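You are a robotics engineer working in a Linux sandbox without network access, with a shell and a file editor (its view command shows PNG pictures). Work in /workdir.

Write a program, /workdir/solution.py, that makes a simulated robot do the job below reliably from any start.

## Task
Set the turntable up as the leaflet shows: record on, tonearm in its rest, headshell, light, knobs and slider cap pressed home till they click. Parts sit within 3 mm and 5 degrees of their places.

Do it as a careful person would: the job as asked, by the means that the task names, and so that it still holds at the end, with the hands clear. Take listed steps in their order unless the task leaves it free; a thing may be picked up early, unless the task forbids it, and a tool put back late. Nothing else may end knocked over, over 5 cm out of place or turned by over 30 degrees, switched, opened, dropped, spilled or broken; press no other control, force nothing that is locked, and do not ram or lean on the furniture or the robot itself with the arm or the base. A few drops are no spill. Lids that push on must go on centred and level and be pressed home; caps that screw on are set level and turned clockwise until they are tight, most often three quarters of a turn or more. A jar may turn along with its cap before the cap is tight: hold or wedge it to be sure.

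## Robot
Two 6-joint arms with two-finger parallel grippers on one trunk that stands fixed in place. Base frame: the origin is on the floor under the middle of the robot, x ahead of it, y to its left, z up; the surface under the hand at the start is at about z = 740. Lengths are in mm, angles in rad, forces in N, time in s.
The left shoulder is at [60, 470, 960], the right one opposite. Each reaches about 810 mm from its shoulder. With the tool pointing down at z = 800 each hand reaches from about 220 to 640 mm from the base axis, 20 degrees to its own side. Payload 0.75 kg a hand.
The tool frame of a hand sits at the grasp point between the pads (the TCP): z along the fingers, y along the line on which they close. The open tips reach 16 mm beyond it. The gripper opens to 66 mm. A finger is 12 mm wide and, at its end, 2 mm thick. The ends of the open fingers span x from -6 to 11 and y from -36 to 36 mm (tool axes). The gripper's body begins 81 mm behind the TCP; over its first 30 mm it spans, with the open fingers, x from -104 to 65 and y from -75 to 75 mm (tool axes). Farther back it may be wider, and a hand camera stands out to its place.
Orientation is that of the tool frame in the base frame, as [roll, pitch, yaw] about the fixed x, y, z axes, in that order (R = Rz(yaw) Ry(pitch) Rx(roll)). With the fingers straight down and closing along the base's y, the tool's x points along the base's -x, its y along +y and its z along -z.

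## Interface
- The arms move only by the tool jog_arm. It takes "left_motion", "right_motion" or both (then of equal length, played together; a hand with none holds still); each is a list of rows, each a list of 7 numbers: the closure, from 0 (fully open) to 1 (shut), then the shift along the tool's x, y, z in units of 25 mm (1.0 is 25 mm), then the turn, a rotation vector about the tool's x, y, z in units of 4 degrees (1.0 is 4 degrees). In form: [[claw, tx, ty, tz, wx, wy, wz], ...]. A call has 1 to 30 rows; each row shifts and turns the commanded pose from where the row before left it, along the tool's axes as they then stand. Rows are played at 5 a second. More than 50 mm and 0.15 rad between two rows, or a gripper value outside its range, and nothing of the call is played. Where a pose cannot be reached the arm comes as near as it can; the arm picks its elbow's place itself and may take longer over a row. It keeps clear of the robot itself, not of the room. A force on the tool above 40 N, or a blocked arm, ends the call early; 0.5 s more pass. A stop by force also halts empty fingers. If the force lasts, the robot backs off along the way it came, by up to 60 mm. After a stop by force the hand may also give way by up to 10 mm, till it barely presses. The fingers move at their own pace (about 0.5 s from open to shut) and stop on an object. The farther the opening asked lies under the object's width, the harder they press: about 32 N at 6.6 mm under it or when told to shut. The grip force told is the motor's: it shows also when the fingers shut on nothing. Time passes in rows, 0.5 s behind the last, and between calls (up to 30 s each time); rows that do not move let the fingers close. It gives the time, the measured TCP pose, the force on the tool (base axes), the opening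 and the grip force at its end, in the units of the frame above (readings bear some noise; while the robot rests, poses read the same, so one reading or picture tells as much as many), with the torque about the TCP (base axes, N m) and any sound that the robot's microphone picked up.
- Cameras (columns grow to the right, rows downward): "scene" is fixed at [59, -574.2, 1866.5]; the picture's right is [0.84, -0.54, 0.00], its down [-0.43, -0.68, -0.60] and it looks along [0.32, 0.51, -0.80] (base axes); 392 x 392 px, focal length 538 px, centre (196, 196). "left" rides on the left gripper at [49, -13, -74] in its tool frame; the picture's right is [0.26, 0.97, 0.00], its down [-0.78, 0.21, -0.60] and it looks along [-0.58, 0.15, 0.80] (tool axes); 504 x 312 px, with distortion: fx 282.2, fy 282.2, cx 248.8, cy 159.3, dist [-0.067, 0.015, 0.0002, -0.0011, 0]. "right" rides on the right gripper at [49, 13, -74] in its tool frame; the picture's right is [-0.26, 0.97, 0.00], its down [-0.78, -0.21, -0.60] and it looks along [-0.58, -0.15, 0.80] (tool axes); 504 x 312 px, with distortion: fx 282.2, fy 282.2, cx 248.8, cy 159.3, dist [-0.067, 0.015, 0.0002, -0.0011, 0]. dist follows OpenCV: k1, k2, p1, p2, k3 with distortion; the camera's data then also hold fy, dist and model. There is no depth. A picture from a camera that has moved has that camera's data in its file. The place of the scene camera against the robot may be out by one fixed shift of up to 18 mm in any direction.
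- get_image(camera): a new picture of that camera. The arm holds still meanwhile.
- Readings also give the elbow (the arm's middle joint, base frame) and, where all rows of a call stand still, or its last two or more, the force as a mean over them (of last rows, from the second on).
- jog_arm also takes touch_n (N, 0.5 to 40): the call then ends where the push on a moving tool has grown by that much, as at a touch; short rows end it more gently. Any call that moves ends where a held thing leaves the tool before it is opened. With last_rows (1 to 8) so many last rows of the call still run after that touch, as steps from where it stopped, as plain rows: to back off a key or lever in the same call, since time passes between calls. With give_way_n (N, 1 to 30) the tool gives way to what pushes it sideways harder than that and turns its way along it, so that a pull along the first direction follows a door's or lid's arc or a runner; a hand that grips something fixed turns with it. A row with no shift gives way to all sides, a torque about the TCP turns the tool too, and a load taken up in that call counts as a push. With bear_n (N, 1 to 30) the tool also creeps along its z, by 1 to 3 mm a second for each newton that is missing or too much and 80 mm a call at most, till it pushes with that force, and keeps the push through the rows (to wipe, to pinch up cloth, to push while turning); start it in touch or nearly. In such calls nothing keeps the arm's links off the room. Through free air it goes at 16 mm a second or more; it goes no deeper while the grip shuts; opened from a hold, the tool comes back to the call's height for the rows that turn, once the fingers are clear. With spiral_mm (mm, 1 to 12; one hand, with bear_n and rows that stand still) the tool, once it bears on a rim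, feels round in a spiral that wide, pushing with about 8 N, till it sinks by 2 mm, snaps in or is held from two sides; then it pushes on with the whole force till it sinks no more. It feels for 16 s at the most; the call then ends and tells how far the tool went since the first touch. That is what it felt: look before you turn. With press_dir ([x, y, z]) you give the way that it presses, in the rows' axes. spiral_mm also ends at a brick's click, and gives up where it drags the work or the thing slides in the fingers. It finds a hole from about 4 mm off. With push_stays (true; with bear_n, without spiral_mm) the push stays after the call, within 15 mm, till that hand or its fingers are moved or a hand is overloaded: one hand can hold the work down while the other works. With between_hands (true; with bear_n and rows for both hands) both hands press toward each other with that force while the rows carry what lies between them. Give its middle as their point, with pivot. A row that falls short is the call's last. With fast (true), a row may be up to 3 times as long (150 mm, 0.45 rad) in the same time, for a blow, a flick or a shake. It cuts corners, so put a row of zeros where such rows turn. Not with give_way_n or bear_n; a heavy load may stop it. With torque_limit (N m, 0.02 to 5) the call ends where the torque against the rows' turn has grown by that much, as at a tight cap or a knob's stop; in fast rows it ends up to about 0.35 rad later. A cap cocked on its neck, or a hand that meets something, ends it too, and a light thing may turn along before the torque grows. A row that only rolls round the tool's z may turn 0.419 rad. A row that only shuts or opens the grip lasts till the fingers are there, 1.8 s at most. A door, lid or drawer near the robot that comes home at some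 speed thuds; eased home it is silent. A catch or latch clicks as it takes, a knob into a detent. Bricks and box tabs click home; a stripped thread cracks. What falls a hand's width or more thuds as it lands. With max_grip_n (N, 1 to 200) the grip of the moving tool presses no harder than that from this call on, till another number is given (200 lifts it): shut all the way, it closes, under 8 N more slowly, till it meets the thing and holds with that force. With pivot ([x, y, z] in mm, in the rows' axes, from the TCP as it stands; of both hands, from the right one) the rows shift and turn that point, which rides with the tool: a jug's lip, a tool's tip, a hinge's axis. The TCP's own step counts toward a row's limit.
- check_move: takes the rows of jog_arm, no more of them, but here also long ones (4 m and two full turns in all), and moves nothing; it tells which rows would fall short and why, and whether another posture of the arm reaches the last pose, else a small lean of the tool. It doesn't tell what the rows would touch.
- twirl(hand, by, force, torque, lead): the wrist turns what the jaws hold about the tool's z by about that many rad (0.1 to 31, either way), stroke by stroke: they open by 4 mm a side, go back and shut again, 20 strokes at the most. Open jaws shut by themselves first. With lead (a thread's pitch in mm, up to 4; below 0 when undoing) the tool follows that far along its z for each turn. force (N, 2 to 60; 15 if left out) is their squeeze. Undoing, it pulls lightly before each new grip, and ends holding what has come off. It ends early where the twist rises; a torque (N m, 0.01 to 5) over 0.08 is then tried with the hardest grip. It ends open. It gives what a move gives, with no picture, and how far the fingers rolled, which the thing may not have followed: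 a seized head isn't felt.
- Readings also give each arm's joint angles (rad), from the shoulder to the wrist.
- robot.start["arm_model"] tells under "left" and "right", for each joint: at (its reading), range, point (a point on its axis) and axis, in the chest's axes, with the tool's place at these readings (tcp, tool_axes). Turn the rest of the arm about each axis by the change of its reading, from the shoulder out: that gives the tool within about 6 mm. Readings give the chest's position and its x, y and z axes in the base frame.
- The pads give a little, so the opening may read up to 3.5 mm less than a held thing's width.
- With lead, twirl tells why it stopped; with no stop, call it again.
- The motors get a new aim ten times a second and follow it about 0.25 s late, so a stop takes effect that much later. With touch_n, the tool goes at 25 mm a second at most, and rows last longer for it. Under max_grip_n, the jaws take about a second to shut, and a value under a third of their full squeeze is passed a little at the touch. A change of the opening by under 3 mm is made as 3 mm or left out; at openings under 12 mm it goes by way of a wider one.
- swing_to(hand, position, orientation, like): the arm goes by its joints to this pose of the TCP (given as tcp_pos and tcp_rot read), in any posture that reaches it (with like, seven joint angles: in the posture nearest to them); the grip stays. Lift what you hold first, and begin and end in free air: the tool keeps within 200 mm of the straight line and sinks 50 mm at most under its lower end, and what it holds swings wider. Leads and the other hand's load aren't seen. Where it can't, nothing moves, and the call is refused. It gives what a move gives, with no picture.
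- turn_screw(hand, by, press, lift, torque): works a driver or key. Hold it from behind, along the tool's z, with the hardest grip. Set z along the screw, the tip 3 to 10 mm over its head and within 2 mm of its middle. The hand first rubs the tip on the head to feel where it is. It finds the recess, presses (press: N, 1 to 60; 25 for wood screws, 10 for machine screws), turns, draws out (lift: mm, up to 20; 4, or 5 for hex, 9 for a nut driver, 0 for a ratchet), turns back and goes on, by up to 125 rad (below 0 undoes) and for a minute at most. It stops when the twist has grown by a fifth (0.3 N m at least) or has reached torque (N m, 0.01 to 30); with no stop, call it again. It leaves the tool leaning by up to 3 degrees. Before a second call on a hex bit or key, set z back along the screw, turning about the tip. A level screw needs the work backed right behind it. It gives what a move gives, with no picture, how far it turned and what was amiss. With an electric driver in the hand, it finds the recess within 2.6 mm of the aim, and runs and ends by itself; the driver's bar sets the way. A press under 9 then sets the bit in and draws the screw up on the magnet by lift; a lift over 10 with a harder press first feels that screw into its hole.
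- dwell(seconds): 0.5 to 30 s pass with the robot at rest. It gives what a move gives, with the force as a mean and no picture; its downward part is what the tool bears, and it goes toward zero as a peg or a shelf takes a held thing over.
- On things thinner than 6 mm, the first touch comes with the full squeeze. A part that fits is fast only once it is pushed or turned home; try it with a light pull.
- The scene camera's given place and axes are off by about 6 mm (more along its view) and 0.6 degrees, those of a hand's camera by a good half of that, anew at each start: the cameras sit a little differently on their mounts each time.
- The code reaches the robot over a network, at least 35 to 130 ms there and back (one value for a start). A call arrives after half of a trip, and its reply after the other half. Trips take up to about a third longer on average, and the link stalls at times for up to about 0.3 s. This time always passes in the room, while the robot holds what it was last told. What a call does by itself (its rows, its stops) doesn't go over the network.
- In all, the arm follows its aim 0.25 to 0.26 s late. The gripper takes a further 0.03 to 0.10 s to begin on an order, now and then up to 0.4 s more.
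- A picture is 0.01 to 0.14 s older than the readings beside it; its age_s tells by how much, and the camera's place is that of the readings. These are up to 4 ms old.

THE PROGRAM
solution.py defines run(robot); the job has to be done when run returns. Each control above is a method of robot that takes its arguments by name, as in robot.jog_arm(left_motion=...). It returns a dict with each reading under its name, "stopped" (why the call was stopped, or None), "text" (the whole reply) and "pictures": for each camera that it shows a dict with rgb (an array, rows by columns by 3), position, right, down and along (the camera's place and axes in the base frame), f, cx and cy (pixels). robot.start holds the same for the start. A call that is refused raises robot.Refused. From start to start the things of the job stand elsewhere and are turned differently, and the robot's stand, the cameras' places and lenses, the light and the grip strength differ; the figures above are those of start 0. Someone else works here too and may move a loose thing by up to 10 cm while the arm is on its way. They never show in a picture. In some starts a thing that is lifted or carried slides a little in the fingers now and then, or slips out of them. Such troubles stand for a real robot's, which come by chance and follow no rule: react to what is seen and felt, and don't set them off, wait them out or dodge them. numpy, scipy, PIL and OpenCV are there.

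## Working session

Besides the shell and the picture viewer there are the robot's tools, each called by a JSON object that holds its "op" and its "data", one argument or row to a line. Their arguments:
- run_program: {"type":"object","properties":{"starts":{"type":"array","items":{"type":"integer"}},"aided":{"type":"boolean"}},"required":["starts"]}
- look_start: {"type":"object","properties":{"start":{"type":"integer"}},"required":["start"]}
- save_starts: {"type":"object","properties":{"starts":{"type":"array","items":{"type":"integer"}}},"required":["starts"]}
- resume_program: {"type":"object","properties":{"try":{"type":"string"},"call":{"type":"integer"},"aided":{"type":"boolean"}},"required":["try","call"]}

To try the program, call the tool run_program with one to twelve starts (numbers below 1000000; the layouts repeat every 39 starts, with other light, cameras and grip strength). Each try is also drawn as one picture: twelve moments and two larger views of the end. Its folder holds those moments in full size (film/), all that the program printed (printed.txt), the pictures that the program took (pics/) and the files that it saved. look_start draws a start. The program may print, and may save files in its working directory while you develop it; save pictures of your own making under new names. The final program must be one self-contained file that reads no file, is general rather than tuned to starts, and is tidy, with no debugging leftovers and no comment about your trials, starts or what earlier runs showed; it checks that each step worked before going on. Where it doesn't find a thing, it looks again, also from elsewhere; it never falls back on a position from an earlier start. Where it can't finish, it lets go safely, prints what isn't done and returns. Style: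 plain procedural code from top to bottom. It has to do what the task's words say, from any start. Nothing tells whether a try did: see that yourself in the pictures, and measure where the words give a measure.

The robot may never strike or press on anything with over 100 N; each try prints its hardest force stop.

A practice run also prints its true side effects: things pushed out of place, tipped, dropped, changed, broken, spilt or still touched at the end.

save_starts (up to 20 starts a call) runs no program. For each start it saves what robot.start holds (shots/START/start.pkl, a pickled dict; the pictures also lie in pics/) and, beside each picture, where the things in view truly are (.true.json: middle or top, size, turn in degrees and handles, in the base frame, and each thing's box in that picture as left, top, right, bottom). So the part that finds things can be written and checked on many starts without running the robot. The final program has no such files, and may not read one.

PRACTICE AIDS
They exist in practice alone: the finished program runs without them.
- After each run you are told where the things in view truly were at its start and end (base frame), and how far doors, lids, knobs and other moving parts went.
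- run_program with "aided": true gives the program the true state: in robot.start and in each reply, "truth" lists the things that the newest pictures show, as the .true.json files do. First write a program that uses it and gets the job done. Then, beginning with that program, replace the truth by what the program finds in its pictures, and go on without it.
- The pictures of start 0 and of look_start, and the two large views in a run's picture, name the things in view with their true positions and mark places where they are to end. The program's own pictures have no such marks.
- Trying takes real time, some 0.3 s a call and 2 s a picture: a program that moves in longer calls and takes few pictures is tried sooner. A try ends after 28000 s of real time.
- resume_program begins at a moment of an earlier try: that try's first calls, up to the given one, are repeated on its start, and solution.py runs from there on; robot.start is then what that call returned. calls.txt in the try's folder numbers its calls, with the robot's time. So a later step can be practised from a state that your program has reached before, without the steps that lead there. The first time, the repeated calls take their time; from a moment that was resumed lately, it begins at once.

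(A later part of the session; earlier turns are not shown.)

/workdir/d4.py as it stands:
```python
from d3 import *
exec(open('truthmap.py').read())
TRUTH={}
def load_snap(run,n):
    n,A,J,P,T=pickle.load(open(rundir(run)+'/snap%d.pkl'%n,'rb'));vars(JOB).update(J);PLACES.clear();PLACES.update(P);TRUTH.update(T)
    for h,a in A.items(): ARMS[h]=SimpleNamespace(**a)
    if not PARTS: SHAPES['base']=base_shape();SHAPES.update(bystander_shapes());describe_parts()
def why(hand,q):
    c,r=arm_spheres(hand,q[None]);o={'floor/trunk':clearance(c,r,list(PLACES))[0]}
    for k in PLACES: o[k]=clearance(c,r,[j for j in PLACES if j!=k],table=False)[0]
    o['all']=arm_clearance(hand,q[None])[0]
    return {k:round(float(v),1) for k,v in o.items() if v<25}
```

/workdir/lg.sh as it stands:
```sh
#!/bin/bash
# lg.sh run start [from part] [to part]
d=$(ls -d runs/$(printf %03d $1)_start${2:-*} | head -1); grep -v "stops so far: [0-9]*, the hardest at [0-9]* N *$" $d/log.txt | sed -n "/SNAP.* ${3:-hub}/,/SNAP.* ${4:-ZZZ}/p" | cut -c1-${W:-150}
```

```bash
cd /workdir; cat src/80_handle.py
```

```text
# ---------------------------------------------------------------- picking up and putting down

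def check_hold(hand):
    """Makes sure that the part is still between the fingers. Gives a picture, and whether it shows how the part sits."""
    if ARMS[hand].width < EMPTY_WIDTH:
        raise Setback(f"the {ARMS[hand].held} has left the fingers")
    view = take_picture(hand)
    return view, sight_held(view, hand)


def reach_for(leg):
    """Takes an open hand to just short of the start of a leg, and gives its picture from there."""
    park(OTHER[leg.hand])
    set_opening(leg.hand, leg.start.opening)
    go_to(leg.hand, leg.start.tool @ shift(0, 0, -STANDOFF), leg.start.back)
    return take_picture(leg.hand)


def take_hold(name, leg):
    """Shuts the fingers on a thing at its noted place. Gives how it then sits in the hand."""
    hand, arm, stance = leg.hand, ARMS[leg.hand], leg.start
    T = PLACES[name] @ inv(stance.pose) @ stance.tool
    if norm(T[:3, 3] - stance.tool[:3, 3]) > 12 or angle_between(T, stance.tool) > 15:
        raise Setback(f"the {name} has been moved")
    arm.retreat = T @ shift(0, 0, -STANDOFF)
    glide(hand, T @ shift(0, 0, -16), pace=8)
    settle(hand, T @ shift(0, 0, -16), TIP, 1.8, T[:3, 2])
    glide(hand, T, pace=5)
    if gap_between(tool_pose(hand), T, TIP)[:3] @ T[:3, 2] > 5:
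        raise Setback(f"the fingers met something on the way to the {name}")
    settle(hand, T, TIP, 1.3)
    trace("settled", miss=gap_between(tool_pose(hand), T, TIP))
    set_opening(hand, 0)
    trace("shut", width=arm.width, wanted=leg.width, miss=gap_between(tool_pose(hand), T, TIP))
    if arm.width < EMPTY_WIDTH or abs(arm.width + 1.5 - leg.width) > 4.5:
        set_opening(hand, stance.opening)
        raise Setback(f"the fingers didn't shut on the {name} as they should")
    return inv(tool_pose(hand)) @ T @ stance.hold


def pick_up(name, leg):
    hand, arm, view = leg.hand, ARMS[leg.hand], reach_for(leg)
    PLACES[name] = leg.start.pose
    sight_lying(view, name)
    arm.hold = take_hold(name, leg)
    arm.held, arm.retreat = name, moved(tool_pose(hand), leg.start.leave)
    forget(name)
    JOB.handled.add(name)
    arm.mishaps = 0
    withdraw(hand)
    check_hold(hand)


def ease_off(hand):
    """Takes away the push that a hand has built up."""
    arm = ARMS[hand]
    play(hand, np.linspace(arm.aim, aim_for(hand, arm.q, 0), 5)[1:])


def release(hand, opening):
    arm = ARMS[hand]
    JOB.ends_known.add(arm.held)
    PLACES[arm.held], JOB.evidence[arm.held], arm.held = tool_pose(hand) @ arm.hold, LEAST_EVIDENCE, None
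    set_opening(hand, opening)


def let_go(hand, opening):
    """Opens the fingers and draws them back."""
    ease_off(hand)
    release(hand, opening)
    ARMS[hand].retreat = tool_pose(hand) @ shift(0, 0, -STANDOFF)
    withdraw(hand)


def lower_onto_table(hand, T, opening):
    ARMS[hand].retreat = tool_pose(hand)
    glide(hand, moved(T, 4 * UP), pace=6)
    glide(hand, moved(T, -1.5 * UP), pace=3, free=False)
    trace("down", miss=gap_between(tool_pose(hand), T, TIP))
    let_go(hand, opening)


def set_down(name, leg):
    """Stands a part on the table, to take it anew."""
    hand, stance = leg.hand, leg.end
    go_to(hand, moved(stance.tool, stance.leave), stance.away)
    check_hold(hand)
    lower_onto_table(hand, stance.pose @ inv(ARMS[hand].hold), stance.opening)
    sight_lying(take_picture(hand), name)


def put_aside(hand):
    """Puts what a hand holds down on a free spot, whichever way up."""
    arm = ARMS[hand]
    points = np.vstack([apply(arm.hold, SHAPES[arm.held]["points"]), finger_shape(arm.width + 12)["points"]])
    spots = free_spots(arm.held, np.vstack([circle_points(share * SHAPES[arm.held]["radius"], 0) for share in (0.4, 1)]))
    middle = apply(arm.hold, SHAPES[arm.held]["middle"])
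    poses = np.array([pose(R, spot - R @ middle * [1, 1, 0] + (32 - (points @ R[2]).min()) * UP)
                      for spot in spots for R in downward_turns(hand, spot)]).reshape(-1, 4, 4)
    T = go_to_best(hand, poses, 5 * poses[:, 2, 2] + 5 * np.abs(poses[:, 2, 1]), 15)
    if T is None:
        raise Setback(f"there is no room to put the {arm.held} down")
    lower_onto_table(hand, moved(T, -29 * UP), arm.width + 12)


def drag(hand, end):
    """Takes the tool and the thing that it has hold of to the end pose, pulling harder for as long as it lags."""
    arm, start, scale = ARMS[hand], tool_pose(hand), np.repeat([1, 80], 3)
    whole, force, done = gap_between(start, end) * scale, 0, 0
    step = 6 / norm(whole)
    for _ in range(30):
        q = exact_joints(hand, between(start, end, min(done + step, 1)), arm.q)
        pull = force * (unit(whole[:3]) + 0.3 * UP) @ jacobian(hand, q, TIP)[:3]
        aim = aim_for(hand, q, np.tanh((q - arm.q) / 0.002)) + COMPLIANCE * pull
        if joint_room(hand, q) < 0 or play(hand, np.linspace(arm.aim, aim, 3)[1:], rest=2):
            break
        before, done = done, gap_between(start, tool_pose(hand)) * scale @ whole / (whole @ whole)
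        force += 2.5 * (done - before < step / 3)
        trace("tow", done=100 * done, n=force, miss=gap_between(tool_pose(hand), between(start, end, done)), force=arm.force)
        if done > 1 - step / 2 or force > 30:
            break


def tow(thing, goal, leg):
    """Takes hold of the base or the rack and slides it to the goal."""
    hand, arm, view = leg.hand, ARMS[leg.hand], reach_for(leg)
    if thing == "base":
        sight_base(view)
    else:
        with suppress(Missing):
            sight_lying(view, thing)
    before, hold = PLACES[thing], take_hold(thing, leg)
    drag(hand, goal @ inv(leg.start.pose) @ tool_pose(hand))
    ease_off(hand)
    T = tool_pose(hand) @ hold
    note_slid(thing, pose(rz(heading(T[:3, 0])), [*T[:2, 3], TABLE]))
    set_opening(hand, leg.start.opening)
    arm.retreat = tool_pose(hand) @ shift(0, 0, -STANDOFF)
    withdraw(hand)
    if thing == "base":
        add_stand(PLACES["base"])
        calibrate()
        look_for_base(PLACES["base"][:3, 3])
    way = (PLACES[thing] - before)[:3, 3]
    trace("towed", thing=thing, wanted=(goal - before)[:3, 3], way=way, turn=wrap(heading(PLACES[thing][:3, 0]) - heading(before[:3, 0])))
    if norm(way) < 5 and angle_between(PLACES[thing], before) < 5:
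        raise Setback(f"the {thing} didn't slide")
    JOB.towed[thing] = JOB.towed.get(thing, 0) + way


# ---------------------------------------------------------------- seating the parts

def seat_frame(view, name, base):
    """The base as seen in a picture, shifted by as much as the part that takes the named one sits off its place."""
    host = PARTS[name].host
    if host not in JOB.seated:
        return base
    nominal, T = PARTS[host].seat, base @ JOB.seated[host]
    tilt = 0.004 if PARTS[host].round else 0.025
    found = measure(view, host, T, T @ shift(0, 0, 8), [0.3, 0.3, 0.4, tilt, tilt, 0.012], tries=600)
    actual = inv(base) @ found.T if found.good else JOB.seated[host]
    trace("host", change=step_of(inv(nominal) @ actual))
    return base @ (shift(actual[:3, 3] - nominal[:3, 3]) if PARTS[host].round else actual @ inv(nominal))


def come_close(hand, entry, way, nose, hover):
    """Comes up to the entry in steps that all go the same way, so that no joint has to turn back at the end."""
    ARMS[hand].retreat = moved(entry, -way * max(hover + 4, (entry - tool_pose(hand))[:3, 3] @ way))
    for left in (0.5 * hover, 0):
        glide(hand, moved(entry, -way * left), pace=4)
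    settle(hand, entry, nose, 0.7, way, tries=10)
    trace("close", miss=gap_between(tool_pose(hand), entry, nose))


def wiggle(hand, T, nose, way, radius):
    """Bears lightly on a rim at T while the nose twists and rubs across the hole, each time in a new direction."""
    q, steps = exact_joints(hand, T, ARMS[hand].q), np.arange(29)
    J = jacobian(hand, q, nose)
    spots = radius * np.sin(steps * np.pi / 4)[:, None] * np.c_[np.cos(0.14 * steps), np.sin(0.14 * steps)]
    moves = np.c_[spots @ np.linalg.svd(way[None])[2][1:], np.outer(0.012 * radius * np.sin(steps * np.pi / 7), way)]
    path = q + moves @ np.linalg.pinv(J).T
    aims = aim_for(hand, path[1:], np.tanh(np.diff(path, axis=0) / 0.0007))
    play(hand, aims + COMPLIANCE * (4 * way @ J[:3]), rest=2)


def push_in(hand, T, nose, way, slack):
    """Slides a part onto its seat at T, a few mm at a time, till no more than the slack is left."""
    def left():
        return gap_between(tool_pose(hand), T, nose)[:3] @ way

    radii = [1.6, 2.2, 3, 4, 5][:2 if JOB.part == "light" and not ARMS[hand].mishaps else 5]
    while left() > slack and JOB.part not in JOB.clicked:
        goal = max(left() - 6, 0)
        glide(hand, moved(T, -way * goal), pace=3, free=False)
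        if left() > max(goal + 2.5, slack):
            trace("stuck", goal=goal, left=left(), miss=gap_between(tool_pose(hand), moved(T, -way * left()), nose))
            if not radii:
                raise Setback("the part doesn't go in")
            wiggle(hand, moved(T, -way * left()), nose, way, radii.pop(0))
    trace("in", left=left(), miss=gap_between(tool_pose(hand), T, nose))


def press(hand, T, point, way, most, lean=np.zeros(3)):
    """Pushes harder step by step, keeping the point in line with T, till something clicks or gives way."""
    arm = ARMS[hand]
    for force in np.arange(2.5, most + 1, 2.5):
        J, gap = jacobian(hand, arm.q, point), gap_between(tool_pose(hand), T, point)
        left = gap[:3] @ way
        if JOB.part in JOB.clicked or left < -4:
            break
        gap[:3] -= left * way
        step = COMPLIANCE * (2.5 * (way + lean) @ J[:3]) + 0.6 * np.linalg.pinv(J) @ gap
        if play(hand, arm.aim + np.outer([0.5, 1], step), rest=3):
            break
    trace("press", n=force, left=gap_between(tool_pose(hand), T, point)[:3] @ way, miss=gap_between(tool_pose(hand), T, point), force=arm.force)


def bear_down(hand, tops, prices, force):
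    """Presses with the shut fingertips on the best of some points of the base's frame. Tells whether it reached one."""
    set_opening(hand, 0)
    base, turns = PLACES["base"], downward_turns(hand, apply(PLACES["base"], tops[0]))
    poses = np.array([pose(R, top + 12 * UP - R @ TIP) for top in apply(base, tops) for R in turns])
    costs = np.repeat(prices, len(turns)) + 8 * poses[:, 2, 2] + 4 * np.abs(poses[:, 2, 1])
    over = go_to_best(hand, poses, costs, 6)
    if over is None:
        return False
    T = moved(sight_base(take_picture(hand)) @ inv(base) @ over, -12 * UP)
    come_close(hand, moved(T, 4 * UP), -UP, TIP, 8)
    glide(hand, moved(T, -UP), pace=3, free=False)
    press(hand, T, TIP, -UP, force)
    return True


def lift_off(hand):
    if ARMS[hand].retreat is not None:
        ease_off(hand)
        withdraw(hand)


def press_from_above(name):
    """Presses a part that stands on its seat home with the shut fingertips."""
    top = apply(JOB.seated[name], (0, 0, SHAPES[name]["points"][:, 2].max()))
    for hand in nearer_first(PLACES[name][:3, 3]):
        park(OTHER[hand])
        if bear_down(hand, [top], [0], 32.5):
            lift_off(hand)
            return
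    raise Setback(f"no hand reaches the top of the {name}")


def trim_weight(hand, T, way):
    """Slides the counterweight along its stub till the camera sees it at its place."""
    for _ in range(8):
        view = check_hold(hand)[0]
        base = seat_frame(view, "counterweight", sight_base(view))
        left = ((base @ PARTS["counterweight"].seat)[:3, 3] - (tool_pose(hand) @ ARMS[hand].hold)[:3, 3]) @ way
        trace("trim", left=left)
        if abs(left) < 0.9:
            break
        goal = moved(T, way * ((tool_pose(hand)[:3, 3] - T[:3, 3]) @ way + left))
        settle(hand, goal, apply(ARMS[hand].hold, (0, 0, 0)), 0.7, tries=5, free=False)


def plug_headshell(hand, T, nose, way):
    """Presses the headshell home while the other hand keeps the base from sliding."""
    other = OTHER[hand]
    bear_down(other, BRACE_SPOTS, np.abs(BRACE_SPOTS[:, 0] - PIVOT[0]) / 60, 17.5)
    press(hand, T, nose, way, 27.5, lean=-0.25 * UP)
    ease_off(hand)
    lift_off(other)
    if "headshell" not in JOB.clicked:
        raise Setback("the headshell didn't click")


def sight_seated(view, name):
    """Measures a part that has been let go on its seat, and notes it as a piece of the turntable."""
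    base, part = sight_base(view), PARTS[name]
    found = measure(view, name, PLACES[name], shift(PLACES[name][:3, 3]), [2, 2, 2, 0.04, 0.04, 0.04])
    off = off_seat(name, found.T, base)
    trace("result", off=off, tilt=np.degrees(np.arccos(min(1, abs((base @ part.seat)[:3, 2] @ found.T[:3, 2])))))
    if found.count > 25 and found.support < 0.45:
        raise Missing(name)
    if norm(off) > (12 if part.clicks else 4.5):
        PLACES[name] = found.T
        raise Setback(f"the {name} is {norm(off):.0f} mm off its place")
    JOB.evidence.pop(name)
    JOB.seated[name] = inv(base) @ found.T
    note_base(PLACES["base"])


def watch_from_aside(hand, name):
    """Brings the other camera up to look across a hand's sight line, if that is needed. Tells whether it is there."""
    arm, tool = ARMS[hand], tool_pose(hand)
    target, across = apply(tool @ arm.hold, PARTS[name].nose), tool[:3, 1]
    squint = tool[:3, :3] @ ry(SIGHT_SLANT)[:, 2] @ PLACES["base"][:3, :3] @ PARTS[name].way
    across = across * np.sign(across @ (target - SHOULDERS[OTHER[hand]]))
    arm.retreat = tool
    return (abs(squint) < 0.55 or arm.mishaps > 0) and watch(OTHER[hand], target, 230, across - UP)


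def sight_at_seat(hand, name, aside):
    """Measures how a part sits in the hand, and gives the frame of its seat."""
    side_view = take_picture(OTHER[hand]) if aside else None
    side_base = sight_base(side_view) if aside else None
    view, seen = check_hold(hand)
    base = sight_base(view)
    if not (aside and sight_from_aside(side_view, hand, side_base @ inv(base) @ tool_pose(hand)) or seen):
        raise Setback(f"the {name} isn't in the fingers as it should be")
    return seat_frame(view, name, base)


def seat_part(name, leg):
    hand, arm, stance, part = leg.hand, ARMS[leg.hand], leg.end, PARTS[name]
    seat, hover = inv(PLACES["base"]) @ stance.pose, inv(PLACES["base"]) @ moved(stance.tool, stance.leave)
    go_to(hand, PLACES["base"] @ hover @ shift(0, 0, -25), stance.away)
    glide(hand, sight_base(take_picture(hand)) @ hover, pace=8)
    aside = watch_from_aside(hand, name)
    base = sight_at_seat(hand, name, aside)
    T, way, nose = base @ seat @ inv(arm.hold), base[:3, :3] @ part.way, apply(arm.hold, part.nose)
    come_close(hand, moved(T, -way * (part.engaged + 1.5)), way, nose, min(part.hover, 12) - 1.5)
    push_in(hand, T, nose, way, min(part.engaged - 3.5, 7.5) if part.clicks else 2.5)
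    if name == "counterweight":
        trim_weight(hand, T, way)
    elif name == "headshell" and name not in JOB.clicked:
        plug_headshell(hand, T, nose, way)
    else:
        press(hand, T, nose, way, 27.5 if part.clicks else 5)
    if part.clicks and name not in JOB.clicked:
        base = sight_at_seat(hand, name, aside)
        if norm(np.cross(gap_between(tool_pose(hand) @ arm.hold, base @ seat, part.nose)[:3], way)) > 3:
            raise Setback(f"the {name} went in beside its place")
    let_go(hand, stance.opening)
    sight_seated(take_picture(hand), name)


def lay_disc(name, leg):
    """Lowers a disc over the spindle, guided by the other hand's camera."""
    hand, arm, stance, part = leg.hand, ARMS[leg.hand], leg.end, PARTS[name]
    watcher, middle = OTHER[hand], apply(inv(PLACES["base"]) @ stance.pose, (0, 0, 1))

    def look(sizes):
        view = take_picture(watcher)
        base = seat_frame(view, name, sight_base(view))
        found = measure(view, name, tool_pose(hand) @ arm.hold, tool_pose(hand) @ shift(0, 0, 85), sizes)
        if not found.good:
            found = measure(view, name, tool_pose(hand) @ arm.hold, tool_pose(hand), [5, 1, 5, 0.06, 0.25, 0.06], 8000)
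        trace("disc", change=step_of(inv(tool_pose(hand)) @ found.T @ inv(arm.hold)), off=(inv(base @ part.seat) @ found.T)[:3, 3])
        if not found.good:
            raise Setback(f"the {name} isn't in the fingers as it should be")
        arm.hold = inv(tool_pose(hand)) @ found.T
        hole = apply(arm.hold, (0, 0, 1))
        return moved(stance.tool, apply(base, middle) - apply(stance.tool, hole)), hole

    go_to(hand, moved(stance.tool, stance.leave + 25 * UP), stance.away)
    glide(hand, moved(stance.tool, stance.leave), pace=8)
    check_hold(hand)
    arm.retreat = tool_pose(hand)
    if not watch(watcher, apply(PLACES["base"], (-30, 5, DECK + 40)), 270):
        raise Setback("the spindle can't be watched")
    T, hole = look([4, 2, 4, 0.04, 0.01, 0.04])
    come_close(hand, moved(T, UP * (part.engaged + 1.5)), -UP, hole, 10)
    T, hole = look([1, 1, 1, 0.01, 0.01, 0.01])
    settle(hand, moved(T, UP * (part.engaged + 1.5)), hole, 0.6, UP, tries=10)
    push_in(hand, T, hole, -UP, 3.5)
    let_go(hand, 14)
    PLACES[name] = PLACES["base"] @ part.seat
    sight_seated(take_picture(watcher), name)
```

```bash
cd /workdir; cat src/70_plan.py; cat src/00_head.py
```

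```text
# ---------------------------------------------------------------- choosing hands and holds
# A stop is a pose of a part, with all the stances in which a hand can hold it there.
# A leg takes the part from one stop to another in one hand and with one hold.

def off_seat(name, T, base):
    """How far the middle of a part at T is from its place, in the base's frame."""
    return apply(inv(base) @ T, SHAPES[name]["middle"]) - apply(PARTS[name].seat, SHAPES[name]["middle"])


def seat_poses(name):
    """Poses in which a part may be brought to its seat. A disc comes in a little aslant and is let go above it."""
    part, seat = PARTS[name], PLACES["base"] @ PARTS[name].seat
    if name in DISCS:
        return np.array([seat @ pose(rz(turn)) @ shift(0, 0, 10) @ pose(ry(-slant)) @ flip
                         for turn in range(0, 360, 5) for slant in (3, 6) for flip in part.turns[[0, 36]]])
    if name == "platter":
        return np.array([seat @ pose(rz(turn)) @ T for turn in range(0, 120, 10) for T in part.turns])
    return seat @ part.turns


def lying_poses(name):
    """The like poses of a loose part, with its foot on the table if it is about there."""
    height = apply(PLACES[name], SHAPES[name]["points"])[:, 2].min() - TABLE
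    return moved(PLACES[name], -height * UP * (abs(height) < 4)) @ PARTS[name].turns


def askew_tools(name, tools):
    """Tool poses that meet a part a little askew, so that it turns as the fingers shut, and what they cost."""
    tips, found = tools @ shift(TIP - [0, 0, 5]), [(tools, 0.0)]
    for angle in (-13, -7, 7, 13):
        found.append((tips @ pose(rx(angle)) @ shift([0, 0, 5] - TIP), 2 + abs(angle) / 3 + 20 * (name in DISCS)))
    for angle in (-36, -24, -12, 12, 24, 36) if name in ("light", "cap") else ():
        turned_tips = tips.copy()
        turned_tips[..., :3, :3] = rz(angle) @ tips[..., :3, :3]
        found.append((turned_tips @ shift([0, 0, 5] - TIP), 2 + abs(angle) / 6))
    return found


def make_stop(name, holds, poses, leave, seat=False, askew=False):
    """The reachable stances for a part in any of the poses, from which it can be taken away by the shift leave."""
    exact, found = poses[None] @ holds[:, None], []
    for tools, price in askew_tools(name, exact) if askew else [(exact, 0.0)]:
        wrist = tools[..., 2, 3] - 97 * tools[..., 2, 2] - 60 * np.abs(tools[..., 2, 1])
        hold, turn = np.nonzero((tools[..., 2, 2] < 0.1) & (wrist > TABLE + 10) & (seat | (np.abs(tools[..., 2, 1]) < 0.3)))
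        tools = tools[hold, turn]
        extra = price + (np.arccos(np.clip(-tools[:, 2, 2], -1, 1)) / 0.9) ** 2
        extra += 100 * (name == "light" and price > 0) * (np.abs(holds[hold, 2, 1]) > 0.9)
        extra += (name not in DISCS) * (1 if seat else 30) * exact[hold, turn, 2, 1] ** 2
        extra += 12 * (seat and PARTS[name].host == "tonearm") * (tools[:, :3, 0] @ unit(leave) < 0.3)
        extra += sum(2.0 * ((tools[:, :3, :3] * R).sum((1, 2)) > 2.93) for R in JOB.failed_turns)
        for (h, hand), side in product(enumerate(ARMS), (1, -1)):
            q = np.array([rough_joints(hand, T, side) for T in (tools, tools @ shift(0, 0, -STANDOFF), shift(leave) @ tools)])
            room = joint_room(hand, q).min(0) - (np.ptp(q, axis=0).max(1) > 0.8)
            bend = (q[..., 2] * JOINT_SIGNS[hand][2]).min(0)
            cost = extra + 2 * np.exp(-np.maximum(room, 0) / 0.12) + 3 * np.exp((0.35 - bend) / 0.3) + 0.25 * np.abs(q[0, :, 3])
            k = np.flatnonzero(room > 0.02)
            found.append((h * len(holds) + hold[k], cost[k], tools[k], poses[turn[k]], np.linalg.inv(holds)[hold[k]], q[1, k], q[2, k], np.full(len(k), price > 0)))
    stop = dict(zip(("way", "cost", "tool", "pose", "hold", "back", "away", "askew"), map(np.concatenate, zip(*found))))
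    return SimpleNamespace(**stop, opening=np.zeros(len(stop["way"])), leave=leave, seat=seat)


def check_stance(name, stop, k, hand, width):
    """Settles how far the fingers open in a stance, and adds to its cost for passing close to other things."""
    T, options = stop.tool[k], []
    path = np.array([T @ shift(0, 0, -back) for back in (0, 10, 24, STANDOFF)] + [moved(T, stop.leave)])
    forearm = clearance(forearm_centres(link_frames(hand, stop.back[k][None])), FOREARM_RADIUS)[0]
    skew = np.abs(np.sin(np.arccos(np.abs(T[:3, 1] @ stop.pose[k][:3, :3]).max().clip(0, 1)))) * stop.askew[k]
    for play_room, price in ((16, 0), (8, 0.5 if stop.seat else 1.5)):
        opening = min(FULL_OPENING, width + play_room + 30 * skew)
        gap = min(hand_clearance(hand, path, opening, [name]).min(), forearm)
        options.append((price + 3 * np.exp(-gap / 2) + 8 * max(0.3 - gap, 0) if gap > -1.2 else np.inf, opening))
        if options[0][0] < 1.2:
            break
    price, stop.opening[k] = min(options)
    stop.cost[k] += price


def table_room(points, skip):
    """For each set of points just above the table, the least gap to the table's edge and to the things on it."""
    edges = ConvexHull(JOB.bare_table).equations
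    return np.minimum(clearance(points, 8, skip, table=False),
                      -(points[..., :2] @ edges[:, :2].T + edges[:, 2]).max((1, 2)))


def free_spots(name, footprint):
    """A few spots spread over the table round which the points of a part's footprint are free."""
    footprint = footprint[np.unique(np.round(footprint[:, :2] / 10), axis=0, return_index=True)[1]] * [1, 1, 0]
    grid = np.array(list(product(range(235, 580, 15), range(-345, 346, 15), [TABLE])), float)
    gaps, spots = table_room(grid[:, None] + footprint + 12 * UP, [name]), []
    for aim in STAGING_AIMS:
        k = np.argmin(norm(grid[:, :2] - aim) - 5 * gaps + 1000 * (gaps < 5))
        if gaps[k] >= 5 and all(norm(grid[k] - other) > 50 for other in spots):
            spots.append(grid[k])
    return spots


def staging_poses(name):
    """Poses in which a part can be set down, to be taken anew."""
    form = SHAPES[name]
    for rest in () if name in DISCS else form["rests"]:
        centred = moved(rest, -(rest[:3, :3] @ form["middle"]) * [1, 1, 0])
        for turn in range(0, 360, 360 if form["order"] > 6 and abs(rest[2, 2]) > 0.9 else 30):
            T = pose(rz(turn)) @ centred
            yield from (moved(T, spot) for spot in free_spots(name, apply(T, form["points"])))


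def best_route(name, stops, widths, prices, held=None):
    """The cheapest chain of legs from the first stop to the second, by way of the others."""
    def cheapest(stop):
        costs = np.full(2 * len(widths), np.inf)
        np.minimum.at(costs, stop.way, stop.cost)
        return costs + np.tile(prices, 2) / 2

    costs = np.array([cheapest(stop) for stop in stops])
    if held:
        costs[0] = np.where(np.arange(costs.shape[1]) == held, 0, np.inf)
    while True:
        to_go, routes = np.full(len(stops), np.inf), [[] for _ in stops]
        to_go[1] = 0
        for _ in range(3):
            onward = (costs + to_go[:, None])[1:]
            ends, total = onward.argmin(0) + 1, costs + onward.min(0) + LEG_COST
            routes = [[(a, ends[w], w)] + routes[ends[w]] if total[a, w] < to_go[a] else routes[a]
                      for a, w in enumerate(total.argmin(1))]
            to_go = np.minimum(to_go, total.min(1))
        legs, settled = [], True
        for a, b, way in routes[0]:
            hand, hold = list(ARMS)[way // len(widths)], way % len(widths)
            ends = []
            for i in (a, b)[bool(held) and a == 0:]:
                stop = stops[i]
                k = np.argmin(np.where(stop.way == way, stop.cost, np.inf))
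                if not stop.opening[k]:
                    check_stance(name, stop, k, hand, widths[hold])
                    costs[i], settled = cheapest(stop), False
                ends.append(SimpleNamespace(**{key: getattr(stop, key)[k] for key in STANCE_KEYS}, leave=stop.leave, seat=stop.seat))
            legs.append(SimpleNamespace(hand=hand, width=widths[hold], start=ends[0], end=ends[-1]))
        if settled:
            return to_go[0], legs


def plan_legs(name):
    """The cost and the legs of bringing a part to its seat, from where it lies or from the hand that has it."""
    part, hand, lift = PARTS[name], holder(name), UP * (42 if name in DISCS else 22)
    holds, widths, prices, held = part.holds, part.widths, part.costs, None
    if hand:
        holds, widths, prices = np.r_[holds, [inv(ARMS[hand].hold)]], np.r_[widths, ARMS[hand].width + 2], np.r_[prices, 0]
        held = (list(ARMS).index(hand) + 1) * len(holds) - 1
    out_of_seat = PLACES["base"][:3, :3] @ part.way * -(part.engaged + part.hover)
    seat = make_stop(name, holds, seat_poses(name), out_of_seat, seat=True)
    seat.cost[seat.way == held] += 100 * bool(hand and ARMS[hand].mishaps > 1)
    start = np.zeros((0, 4, 4)) if hand else lying_poses(name)
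    leave = out_of_seat if not hand and norm(off_seat(name, PLACES[name], PLACES["base"])) < part.engaged else lift
    stops = [make_stop(name, holds, start, leave), seat]
    cost, legs = best_route(name, stops, widths, prices, held)
    if cost > 2 * LEG_COST + 3:
        stops[0] = make_stop(name, holds, start, leave, askew=True)
        stops += [make_stop(name, holds, T @ part.turns, lift) for T in staging_poses(name)]
        for stop in stops[2:] if hand else ():
            stop.cost[(stop.way % len(holds) == len(holds) - 1) & (stop.way != held)] = np.inf
        cost, legs = best_route(name, stops, widths, prices, held)
    trace("plan", name=name, cost=cost, legs=legs)
    return cost, legs


def riders(thing):
    """The parts that go along when the base or the rack is slid."""
    return list(JOB.seated) if thing == "base" else [name for name in DISCS if name in PLACES.keys() - JOB.seated]


def note_slid(thing, T):
    step = T @ inv(PLACES[thing])
    for name in [thing, *riders(thing)]:
        PLACES[name] = step @ PLACES[name]


def plan_towing(thing, goal):
    """The best leg for sliding the base, held by a bare post, or the rack, held by a pair of rails. May be None."""
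    now, holds = PLACES[thing], []
    way = (goal - now)[:3, 3]
    along = unit(way) @ now[:3, :3]
    for x, y in product((-60, 60), (-29, 29)) if thing == "rack" else ():
        holds += grips((x, y, 33), EYE[1], -UP, 18, 6, np.arange(-75, 76, 7.5))
    for name, (spot, width) in BARE_POSTS.items() if thing == "base" else ():
        for turn in range(0, 360, 15) if name not in JOB.seated else ():
            price = norm(np.cross((*spot, 0), along)) / 20 + 2 - 2 * abs(rz(turn)[0] @ along)
            holds += grips((*spot, DECK + 8), rz(turn)[0], -UP, width, 4, np.arange(-60, 61, 10), [1], price)
    tools, widths, prices = map(np.array, zip(*holds))
    stop = make_stop(thing, tools, now[None], way)
    stop.leave = np.zeros(3)
    for k, hand in enumerate(ARMS):
        lever = np.cross(stop.tool[:, :3, 3] - SHOULDERS[hand], unit(way))[:, 2] * (thing == "base")
        stop.cost += np.where(stop.way // len(tools) == k, np.inf if ARMS[hand].held else (lever / 250) ** 4, 0)
    return next(iter(best_route(None, [stop, stop], widths, prices)[1]), None)


def towing_goals(name):
    """Groups of places, the best first, to which the rack or the base may be slid and still be about where it was."""
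    if name in riders("rack") and "rack" in PLACES and "rack" not in JOB.towed:
        rack = PLACES["rack"]
        toward = unit((SHOULDERS[nearer_first(rack[:3, 3])[0]] - rack[:3, 3]) * [1, 1, 0])
        for turn, size in product((20, -20, 10, -10), (28, 14)):
            yield "rack", [moved(rack @ pose(rz(turn)), toward * size)]
    for turn in range(0, 360, 45):
        ways = [rz(turn) @ (size, 0, 0) - JOB.towed.get("base", 0) for size in (40, 28)]
        yield "base", [moved(PLACES["base"], way) for way in ways if 15 < norm(way) < 65]


def plan_room(name, cost):
    """A small move of the rack or the base that makes a part much easier to fit: thing, goal and leg, or None."""
    best, least = None, cost - 6
    for thing, goals in towing_goals(name):
        now, (x, y, _) = PLACES[thing], SHAPES[thing]["points"].max(0)
        footprint = list(product(np.linspace(-x, x, 25), np.linspace(-y, y, 19), [12]))
        goal = next((T for T in goals if table_room(apply(T, footprint)[None], [thing, *riders(thing)])[0] > 0), None)
        if goal is not None and (not best or best[0] == thing):
            note_slid(thing, goal)
            cost = plan_legs(name)[0]
            note_slid(thing, now)
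            leg = plan_towing(thing, goal) if cost < least else None
            if leg and cost + leg.start.cost / 2 < least:
                best, least = (thing, goal, leg), cost + leg.start.cost / 2
    return best


"""Sets the turntable up as its leaflet shows, with two arms and their hand cameras."""
from collections import Counter
from contextlib import suppress
from itertools import islice, product
from types import SimpleNamespace

import cv2
import numpy as np
from scipy.spatial import ConvexHull
from scipy.spatial.transform import Rotation

EYE = np.eye(3)
UP = EYE[2]
TABLE = 740.0

# The arms: waist, shoulder, elbow, forearm, wrist and roll.
SHOULDERS = {"left": np.array([60.0, 470, 960]), "right": np.array([60.0, -470, 960])}
JOINT_SIGNS = {"left": np.array([-1, 1, 1, -1, 1, -1]), "right": np.ones(6)}
JOINT_AXES = np.array([2, 1, 1, 2, 1, 2])
LINKS = [(offset, ((axis + 1) % 3, (axis + 2) % 3)) for axis, offset in
         zip(JOINT_AXES, [(0, 0, 0), (0, 0, 0), (59.55, 0, 300), (0, 0, 300), (0, 0, 0), (0, 0, 0)])]
HAND_LENGTH = 199.8
FULL_OPENING = 66.0
EMPTY_WIDTH = 0.25
TIP = np.array([2.9, 0, 16])
STANDOFF = 42.0
SIGHT_SLANT = -28
VIEW_AIM = np.array([0, -0.18, 0.984])
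FOREARM_RADIUS = 42.0
TRUNK_FRONT, STAND_FRONT, STAND_TOP = 90.0, 182.0, 840.0
OTHER = {"left": "right", "right": "left"}
LEAST_BEND = 0.15
MASSES = [(1, 0.8, (10, 0, 210)), (2, 0.32, (0, 0, 110)), (3, 0.41, (0, 0, -45)), (4, 0.115, (0, 0, 42)),
          (5, 0.85, (-17, 0, 112))]
COMPLIANCE = np.array([12.5, 4.4, 4.3, 18, 14, 18]) / 1e6
SAG = np.array([0, 2.6, 2.2, 9, 7, 0]) / 1000
FRICTION = np.array([4, 12.5, 7.5, 2.5, 2.5, 4]) / 1000
ROW_UNITS = np.repeat([25, np.radians(4)], 3)

# How far off the mount, the six links and the camera may be: three shifts and three turns each.
ERROR_SPREADS = np.repeat([[3, 0.005]] + 6 * [[0.7, 0.002]] + [[3, 0.004]], 3, axis=1)
ERROR_SPREADS[range(1, 7), 3 + JOINT_AXES] = [0.02, 0.01, 0.01, 0.045, 0.045, 0.045]

# For each colour, how redness, yellowness and brightness drop at its outer edge, and how much any edge counts.
COLOURS = ["any", "dark", "light", "steel", "red", "yellow", "blue", "green", "gold", "orange", "teal", "wood"]
TINTS = np.array([[0, 0, 0, 1], [0, 0, -0.6, 0.2], [0, 0, 0.6, 0.2], [-0.3, -1, 0, 0.55], [1, 0, 0, 0.1],
                  [0, 1, 0, 0.1], [-0.3, -1, 0, 0.1], [-1, 0, 0, 0.1], [0.3, 1, 0, 0.15], [1, 0.4, 0, 0.1],
                  [-1, -0.5, 0, 0.1], [1, 0.6, 0, 0.3]], np.float32)
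EDGE_NOISE = 1.5
LEAST_EVIDENCE = 10
LEAST_SUPPORT = {"rack": 0.48, "light": 0.58}

# The ranges of hue, saturation and brightness of the things' colours, with the table at TABLE_TINT.
TABLE_TINT = np.array([1, 0.913, 0.733])
TABLE_PAINT = ((33, 0.17, 0.45), (50, 0.38, 2))
PAINTS = [("red", (-20, 0.35, 0.25), (14, 1, 9)), ("red", (-25, 0.14, 0.25), (20, 1, 9)),
          ("blue", (205, 0.3, 0.25), (245, 1, 9)), ("blue", (200, 0.1, 0.25), (265, 1, 9)),
          ("orange", (14, 0.5, 0.3), (27, 1, 9)), ("wood", (25, 0.38, 0.3), (35, 0.75, 9)),
          ("yellow", (35, 0.42, 0.3), (62, 1, 9)), ("green", (95, 0.3, 0.25), (157, 1, 9)),
          ("teal", (150, 0.3, 0.08), (200, 1, 9)), ("grey", (-30, 0, 0.2), (330, 0.15, 9)),
          ("white", (-30, 0, 0.9), (330, 0.13, 9)), ("white", (-30, 0, 0.5), (330, 0.16, 9))]

# The turntable's base, in its own frame: x toward the controls, y toward the back.
DECK = 45.5
POST, PIVOT, REST, SOCKET, TAB = (-64, 12), (58, 50), (58, -12), (4, -84), (126, -80)
KNOB_SPOTS = {"red": (126, 72), "yellow": (126, 22), "blue": (126, -28)}
BARE_POSTS = {"light": (SOCKET, 17.9), "tonearm": (PIVOT, 34),
              **{colour + " knob": (spot, 5.9) for colour, spot in KNOB_SPOTS.items()}}
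BRACE_SPOTS = np.array([(20, 92, DECK), (100, 97, DECK), (95, -98, DECK), (25, -55, DECK), (-20, -92, DECK),
                        (-54, 12, DECK + 39)])
DISCS = ("slipmat", "record")
STANCE_KEYS = ("cost", "tool", "pose", "hold", "back", "away", "askew", "opening")
LEG_COST = 5.0
AWKWARD_COST = 30.0
STAGING_AIMS = [(300, 0), (330, 130), (330, -130), (360, 260), (360, -260), (450, 240), (450, -240)]

# Spots on the table to look at, and views of the base: spot, distance, side, tilt and spin of the tool.
SURVEY = [(x, side * y) for side in (1, -1)
          for x, y in ((470, 40), (300, 100), (300, 330), (470, 460), (640, 350), (470, 240), (640, 120))]
TOUR = [((90, 0), 330, 0, 10, 0), ((60, 0), 310, 50, 15, 0), ((60, 0), 310, -50, 15, 0), ((70, 20), 300, 0, 20, 90),
        ((70, -20), 300, 0, 30, 180), ((40, 0), 290, 45, 30, 180), ((40, 0), 290, -45, 30, -90)]

JOB = SimpleNamespace()
ARMS = {}
PLACES = {}
SHAPES = {}
STOWAGE = []
PARTS = {}
THINGS = []


class Setback(Exception):
    """A step that didn't work and may be tried again."""


class Missing(Setback):
    """The named thing isn't where it was noted."""
```

```bash
cd /workdir; ./lg.sh 41 152 light | grep -v support | head -80; tail -20 runs/041_start152/printed.txt; cat dbg.py
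```

```text
SNAP 634 light
 642 1083 ends votes [74.8 25.0]
 642 1083 PLAN light 3.9 R53/37(cam above)
 650 1096 settled miss [0.5 -0.3 0.9 -0.2 0.1 -0.1]
 651 1097 shut width 11.9 wanted 13.7 miss [-1.0 -0.3 0.9 0.1 0.1 0.1]
 653 1099 hold change [-0.9 0.2 0.6 0.9 1.6 1.2]
 653 1099 PLAN light 0.8 R36/36(cam above)
 654 1101 swing refused q [0.9 0.5 2.2 0.1 -0.5 -0.1] to [0.9 0.0 1.6 0.3 0.6 2.6]
 662 1125 hold change [-0.1 0.0 0.3 -0.0 0.6 -0.1]
 664 1128 close miss [-0.2 0.0 -1.4 0.2 0.2 -0.1]
 665 1130 stuck goal 7.9 left 12.2 miss [-0.7 -0.6 0.0 -0.2 0.1 -0.1]
 667 1139 stuck goal 5.6 left 11.0 miss [-0.4 0.2 0.0 -0.2 -0.0 -0.0]
 669 1147 stuck goal 3.0 left 9.1 miss [-0.5 -0.6 0.0 -0.4 -0.0 0.3]
 669 1147 SETBACK why Setback("the part doesn't go in")
 672 1151 hold change [-0.1 -0.0 0.2 -0.2 -0.5 -0.2]
 672 1151 PLAN light 0.9 R36/36(cam above)
 672 1151 swing refused q [0.9 0.8 1.2 0.2 0.6 2.6] to [1.0 0.7 1.2 -0.4 0.7 -2.5]
 683 1181 hold change [-0.3 -0.6 4.5 -1.8 -2.9 -3.3]
 687 1187 close miss [-0.0 -0.3 1.4 0.0 0.1 -0.0]
 688 1189 stuck goal 5.1 left 10.4 miss [-0.6 -1.2 0.0 -0.2 0.3 -0.2]
 690 1197 stuck goal 1.6 left 8.0 miss [-3.0 -0.4 0.0 -0.3 0.5 -0.3]
 691 1204 in left 6.8 miss [-1.2 1.6 -6.8 0.3 -0.1 0.1]
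     call 695 jog_arm heard: snap snap
 695 1210 press n 12.5 left -0.4 miss [-0.6 1.8 0.4 0.4 -0.0 0.2] force [0.9 -1.3 12.3]
 699 1216 result off [0.4 0.4 -1.5] tilt 1.4
     TRUE light [-0.16  0.07  0.7 ] tilt 2 yaw -38
 704 1223 over name tonearm off [2.6 0.1 1.8] turn 5.2
     TRUE light [-0.16  0.07  0.7 ] tilt 2 yaw -38
SNAP 704 tonearm
 704 1223 PLAN tonearm 5.0 R46/45(cam below)
 713 1237 settled miss [0.8 -0.1 -0.1 0.1 -0.2 -0.2]
 714 1239 shut width 26.4 wanted 28 miss [0.3 -0.1 0.3 -0.1 -0.3 -0.2]
     MOVED 714 counterweight [ 0. -1. 20.] turn -1 tilt 90
     MOVED 714 headshell [ 0.  0. 20.] turn 0 tilt 91
 716 1241 hold change [-0.3 0.3 0.3 -0.5 -0.3 -0.3]
 716 1241 PLAN tonearm 1.9 R44/44(cam below)
     MOVED 716 counterweight [-15.  -8.  16.] turn 0 tilt 90
     MOVED 716 headshell [-15.  -8.  17.] turn -1 tilt 90
     MOVED 719 counterweight [ 14.   9. -14.] turn 0 tilt 90
     MOVED 719 headshell [ 14.   9. -14.] turn 0 tilt 91
 725 1250 hold change [-0.0 0.0 -0.0 -0.1 0.1 -0.1]
 725 1250 aside change [0.1 0.1 0.5 0.2 0.2 -0.0]
     MOVED 726 counterweight [ 1.  1. -4.] turn 0 tilt 90
     MOVED 726 headshell [ 1.  1. -5.] turn 0 tilt 91
 733 1261 close miss [-0.4 -0.0 0.1 -0.1 0.1 -0.0]
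 734 1262 stuck goal 10.4 left 14.0 miss [-0.7 -0.0 -0.0 -0.0 0.2 0.0]
     MOVED 734 counterweight [-3. -2. -6.] turn 2 tilt 94
     MOVED 734 headshell [ -2.   1. -16.] turn 0 tilt 95
     MOVED 735 counterweight [ 2.  1. -8.] turn -2 tilt 90
     MOVED 735 headshell [ 1. -1.  4.] turn 0 tilt 90
 736 1271 in left 1.1 miss [0.5 0.3 -1.1 0.4 -0.0 -0.2]
 738 1274 press n 5.0 left 0.0 miss [0.1 0.3 -0.0 0.1 -0.0 0.1] force [-7.2 -4.8 11.7]
 742 1280 result off [-0.3 0.1 -0.1] tilt 1.2
     TRUE tonearm [-0.97  0.57 -0.85] tilt 90 yaw 0
 749 1289 over name tonearm off [1.3 0.4 -0.4] turn 2.3
 749 1289 over name counterweight off [-0.0 3.0 0.0] turn 0.3
     TRUE tonearm [-0.97  0.57 -0.85] tilt 90 yaw 0
SNAP 749 counterweight
 749 1289 PLAN counterweight inf 
 749 1289 PLAN counterweight inf 
 749 1289 PLAN counterweight inf 
 749 1289 PLAN counterweight 47.1 R*60/30(cam above)+L45/52(cam below)
RSS 239 CPU 117
          ~~~~^^^^^^^
  File "solution.py", line 2184, in run
    assemble()
    ~~~~~~~~^^
  File "solution.py", line 2155, in assemble
    take_a_step(JOB.part)
    ~~~~~~~~~~~^^^^^^^^^^
  File "solution.py", line 2113, in take_a_step
    carry_on(name)
    ~~~~~~~~^^^^^^
  File "solution.py", line 2082, in carry_on
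    room = plan_room(name, cost) if not legs or cost > AWKWARD_COST - 2 * JOB.setbacks[name] and not hand else None
           ~~~~~~~~~^^^^^^^^^^^^
  File "solution.py", line 1680, in plan_room
    leg = plan_towing(thing, goal) if cost < least else None
          ~~~~~~~~~~~^^^^^^^^^^^^^
  File "solution.py", line 1648, in plan_towing
    tools, widths, prices = map(np.array, zip(*holds))
    ^^^^^^^^^^^^^^^^^^^^^
ValueError: not enough values to unpack (expected 3, got 0)

# ================= development aids
import pickle, time
QUIET=[0];LAST=[];STOP=[];LOG=[];TRUTH={}
_print=print
def print(*a):
    with open('log.txt','a') as f: _print(*a,file=f)
np.set_printoptions(precision=2,suppress=True,linewidth=200)
def fmt(x):
    if isinstance(x,np.ndarray): return '['+' '.join('%.1f'%(v*(57.3 if len(x)==6 and i>2 and fmt.rad else 1)) for i,v in enumerate(x))+']'
    return '%.1f'%x if isinstance(x,float) else str(x)
def trace(tag,view=None,found=None,**k):
    head='%4d %4.0f '%(JOB.robot.n,JOB.reply['clock'])
    if tag=='part':
        if LAST: true_off(LAST[-1])
        if JOB.part: LAST.append(JOB.part);snap(JOB.part)
        if STOP and JOB.part==STOP[0]: raise SystemExit
        return
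    if tag=='plan':
        lean=lambda T:np.degrees(np.arccos(-T[2,2]))
        print(head+'PLAN %s %.1f'%(k['name'],k['cost']-LEG_COST*len(k['legs'])),'+'.join('%s%s%.0f/%.0f(%s)'%(l.hand[0].upper(),'*'*int(l.start.askew),lean(l.start.tool),lean(l.end.tool),'cam below' if l.end.tool[2,0]<0 else 'cam above') for l in k['legs']));return
    o=[]
    if QUIET[0] and found is not None and tag!='base': return
    for a,b in k.items(): fmt.rad=a in('miss','change');o.append(a+' '+fmt(b))
    if found is not None: o.insert(0,'v%d support %.2f count %d surprise %.1f'%(view['i'],found['support'],found['count'],found.get('surprise',0)));view.setdefault('fits',[]).append((tag,found))
    print(head+tag,*o)
def snap(label):
    n=JOB.robot.n;print('SNAP',n,label)
    pickle.dump((n,{h:dict(vars(a)) for h,a in ARMS.items()},{k:v for k,v in vars(JOB).items() if k not in('robot','reply')},PLACES,TRUTH),open('snap%d.pkl'%n,'wb'))
def restore(robot,path):
    n,A,J,P,T=pickle.load(open(path,'rb'));robot.n=n;JOB.robot=robot;vars(JOB).update(J);PLACES.update(P);TRUTH.update(T)
    for h,a in A.items(): ARMS[h]=SimpleNamespace(**{'aim_is_sure':True,**a})
    SHAPES['base']=base_shape();SHAPES.update(bystander_shapes());describe_parts();take_readings(robot.start)
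class Spy:
    def __init__(s,r): s.r=r;s.start=r.start;s.Refused=r.Refused;s.n=0;s.note(r.start)
    def note(s,r):
        T=r.get('truth') or [];B=next((t for t in T if t['name']=='turntable base'),TRUTH.get('turntable base'))
        for t in T:
            old=TRUTH.get(t['name']);mine=[k for k,v in NAMES.items() if v==t['name']]
            if B: t['rel']=rz(-B['yaw'])@np.subtract(t['centre'],B['centre'])
            if old and not (t['name']==NAMES.get(getattr(JOB,'part',None)) and JOB.part in JOB.handled) and not TOWING:
                d=np.subtract(t['centre'],old['centre'])
                if norm(d)>3.5 and not (mine and mine[0] in JOB.seated and 'rel' in old and norm(t['rel']-old['rel'])<3.5): print('     MOVED',s.n,t['name'],d,'turn %.0f'%wrap(t['yaw']-old['yaw']),'tilt',t['tilt'])
            TRUTH[t['name']]=t
    def __getattr__(s,name):
        def f(**k):
            r=getattr(s.r,name)(**k);s.note(r);s.n+=1
            if name=='check_move': return r
            extra=[l for l in r['text'].split('\n') if not l.startswith(('clock','left','right','chest','truth')) and name!='get_image']
            extra=[l for l in extra if 'since the first touch' not in l and 'stops so far' not in l]
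            if extra or r['stopped']: print('     call',s.n,name,*[e[:150] for e in extra or [r['stopped']]],r.get('heard',''))
            LOG.append(('call',dict(n=s.n,name=name,args=k,r={a:b for a,b in r.items() if a not in('pictures','text')})))
            return r
        return f
_mv=make_view
def make_view(hand,picture):
    v=_mv(hand,picture);v['n']=JOB.robot.n;v['i']=sum(t=='view' for t,_ in LOG);v['truth']=dict(TRUTH);v['places']=dict(PLACES);v['cam']=camera_pose(hand)
    for t,o in LOG:
        if t=='view' and 'live' in o and o['i']<v['i']-1: o.pop('live').pop('slopes',None)
    LOG.append(('view',dict({a:b for a,b in v.items() if a!='image'},fits=v.setdefault('fits',[]),live=v)));return v
def save():
    for t,v in LOG:
        if t=='view':
            v.pop('live',None)
    import resource;print('RSS',resource.getrusage(0).ru_maxrss//1000,'CPU %.0f'%time.process_time())
    pickle.dump((LOG,{h:dict(vars(a)) for h,a in ARMS.items()},JOB.sightings,JOB.stands),open('log.pkl','wb'))
NAMES={'hub':'spindle hub','platter':'platter','slipmat':'slipmat','adapter':'single adapter','record':'vinyl record','tonearm':'tonearm','counterweight':'counterweight','headshell':'headshell','red knob':'red knob','yellow knob':'yellow knob','blue knob':'blue knob','cap':'slider cap','light':'target light','rack':'record rack','tray':'parts block','leaflet':'leaflet','base':'turntable base'}
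def true_pose(name,t):
    y=t['yaw'];c=np.array(t['centre']);R=rz(y)
    if name in('base','rack','tray','leaflet'): return pose(R,[c[0],c[1],TABLE])
    if name=='platter': R=rz(y+30)
    if t['tilt']>45:
        if name in('slipmat','record','counterweight'): R=rz(y)@rx(90)
        if name=='cap': R=rz(y+90)@rx(90)@rz(90)
        if name=='light': R=rz(y+90)@rx(90)
    m=SHAPES[name]['middle']*([0,1,1] if name=='headshell' else 1)
    T=pose(R,c-R@m)
    low=apply(T,SHAPES[name]['points'])[:,2].min()
    if abs(low-TABLE)<2: T[2,3]+=TABLE-low
    return T
def true_off(name):
    if NAMES[name] not in TRUTH: return
    B=true_pose('base',TRUTH['turntable base']);t=TRUTH[NAMES[name]];m=SHAPES[name]['middle']*([0,1,1] if name=='headshell' else 1)
    print('     TRUE',name,apply(inv(B),t['centre'])-apply(PARTS[name].seat,m),'tilt',t['tilt'],'yaw %.0f'%wrap(t['yaw']-TRUTH['turntable base']['yaw']))
_run=run
def run(robot):
    robot=Spy(robot)
    try:
        R=open('/workdir/resume.txt').read().split()
        if R:
            restore(robot,'/workdir/runs/%s/snap%s.pkl'%(R[0],R[1]))
            try:
                STOP.extend(list(PARTS)[int(R[2]):][:1]);JOB.part=None;JOB.setbacks=Counter()
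                if not isinstance(JOB.towed,dict): JOB.towed={}
                assemble()
            except (Setback,SystemExit) as e: print('STOPPED',e)
            stand_clear()
        else: _run(robot)
        if TRUTH:
            robot.get_image(camera='scene');print('END')
            for name in JOB.seated: true_off(name)
    finally: save()
_ts=take_stock
def take_stock(v,*a):
    QUIET[0]=1;_ts(v,*a);QUIET[0]=0;v.pop('slopes',None)
_play=play
def play(hand,aims,rest=3,**o):
    arm=ARMS[hand];a,q=arm.aim.copy(),arm.q.copy();r=_play(hand,aims,rest)
    LOG.append(('play',dict(n=JOB.robot.n,hand=hand,a0=a,q0=q,a1=arm.aim.copy(),q1=arm.q.copy(),rows=len(aims),o=o,bias=arm.bias.copy(),force=arm.force)));return r
TOWING=[]
_tow=tow
def tow(*a):
    TOWING.append(1)
    try: _tow(*a)
    finally: TOWING.clear()
```

```bash
cd /workdir; cat g2.py g3.py; python g2.py tonearm 41_152 | tail -30
```

```text
from d4 import *
SHAPES['base']=base_shape();SHAPES.update(bystander_shapes());describe_parts()
name=sys.argv[1]
for run in sys.argv[2:]:
    V,C=getrun(run);last=None;print(run,end=': ');B=None
    for c in C:
        T={t['name']:t for t in c['r'].get('truth') or []};B=T.get('turntable base',B)
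        if NAMES[name] in T and B:
            o=apply(inv(true_pose('base',B)),T[NAMES[name]]['centre'])-apply(PARTS[name].seat,SHAPES[name]['middle'])
            if norm(o)<8 and (last is None or norm(o-last)>1.2): print(c['n'],o.round(1),end=' ');last=o
    print()
# true offset of the part at each 'close'
from d4 import *
import re
SHAPES['base']=base_shape();SHAPES.update(bystander_shapes());describe_parts()
want=sys.argv[1].split(',')
for run in sys.argv[2:]:
    V,C=getrun(run);T={};H={}
    for c in C:
        T=dict(T);T.update({t['name']:t for t in c['r'].get('truth') or []});H[c['n']]=T
    for l in open(rundir(run)+'/log.txt'):
        if l.startswith('SNAP'): part=l.split(None,2)[2].strip();aside='';continue
        if 'aside change' in l: aside=l.split('change')[1].strip()
        if 'host change' in l: host=l.split('change')[1].strip()
        if 'close miss' in l and part in want and aside is not None:
            n=int(l.split()[0]);T=H[n];B=true_pose('base',T['turntable base']);m=SHAPES[part]['middle']*([0,1,1] if part=='headshell' else 1);t=T[NAMES[part]]
            o=apply(inv(B),t['centre'])-apply(PARTS[part].seat,m);e=''
            if PARTS[part].host=='tonearm': e='arm %s host %s'%((apply(inv(B),T['tonearm']['centre'])-apply(PARTS['tonearm'].seat,SHAPES['tonearm']['middle'])).round(1),host)
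            print(run,part[:5],n,o.round(1),'tilt',t['tilt'],'yaw %.0f'%wrap(t['yaw']-T['turntable base']['yaw']),e,'aside',aside);aside=None
        if 'stuck' in l and part in want: print('     stuck',end='')
        if 'SETBACK' in l: aside=''
41_152: 307 [ 0.  -0.5  3.2] 308 [0.  0.5 2.2] 309 [0.  0.5 0.2] 324 [ 0.  -0.5 -0.8] 325 [-0.4  1.5 -0.8] 330 [-1.2  0.5 -0.8] 331 [-0.2 -0.4 -0.8] 335 [-0.1  1.6 -0.8] 368 [0.  0.7 0.2] 370 [-0.1  1.6  1.2] 374 [0.  0.7 0.2] 375 [-0.1  1.6  1.2] 376 [0.  0.7 0.2] 377 [-0.1  1.6  1.2] 378 [0.  0.7 0.2] 380 [-0.1  1.6  1.2] 386 [0.  0.7 0.2] 389 [-0.1  1.6  1.2] 422 [0.4 0.6 0.2] 441 [0.4 0.6 2.2] 449 [ 0.4  0.6 -0.8] 735 [-0.9 -0.4  3.2] 736 [-1.   0.6  0.2] 
```

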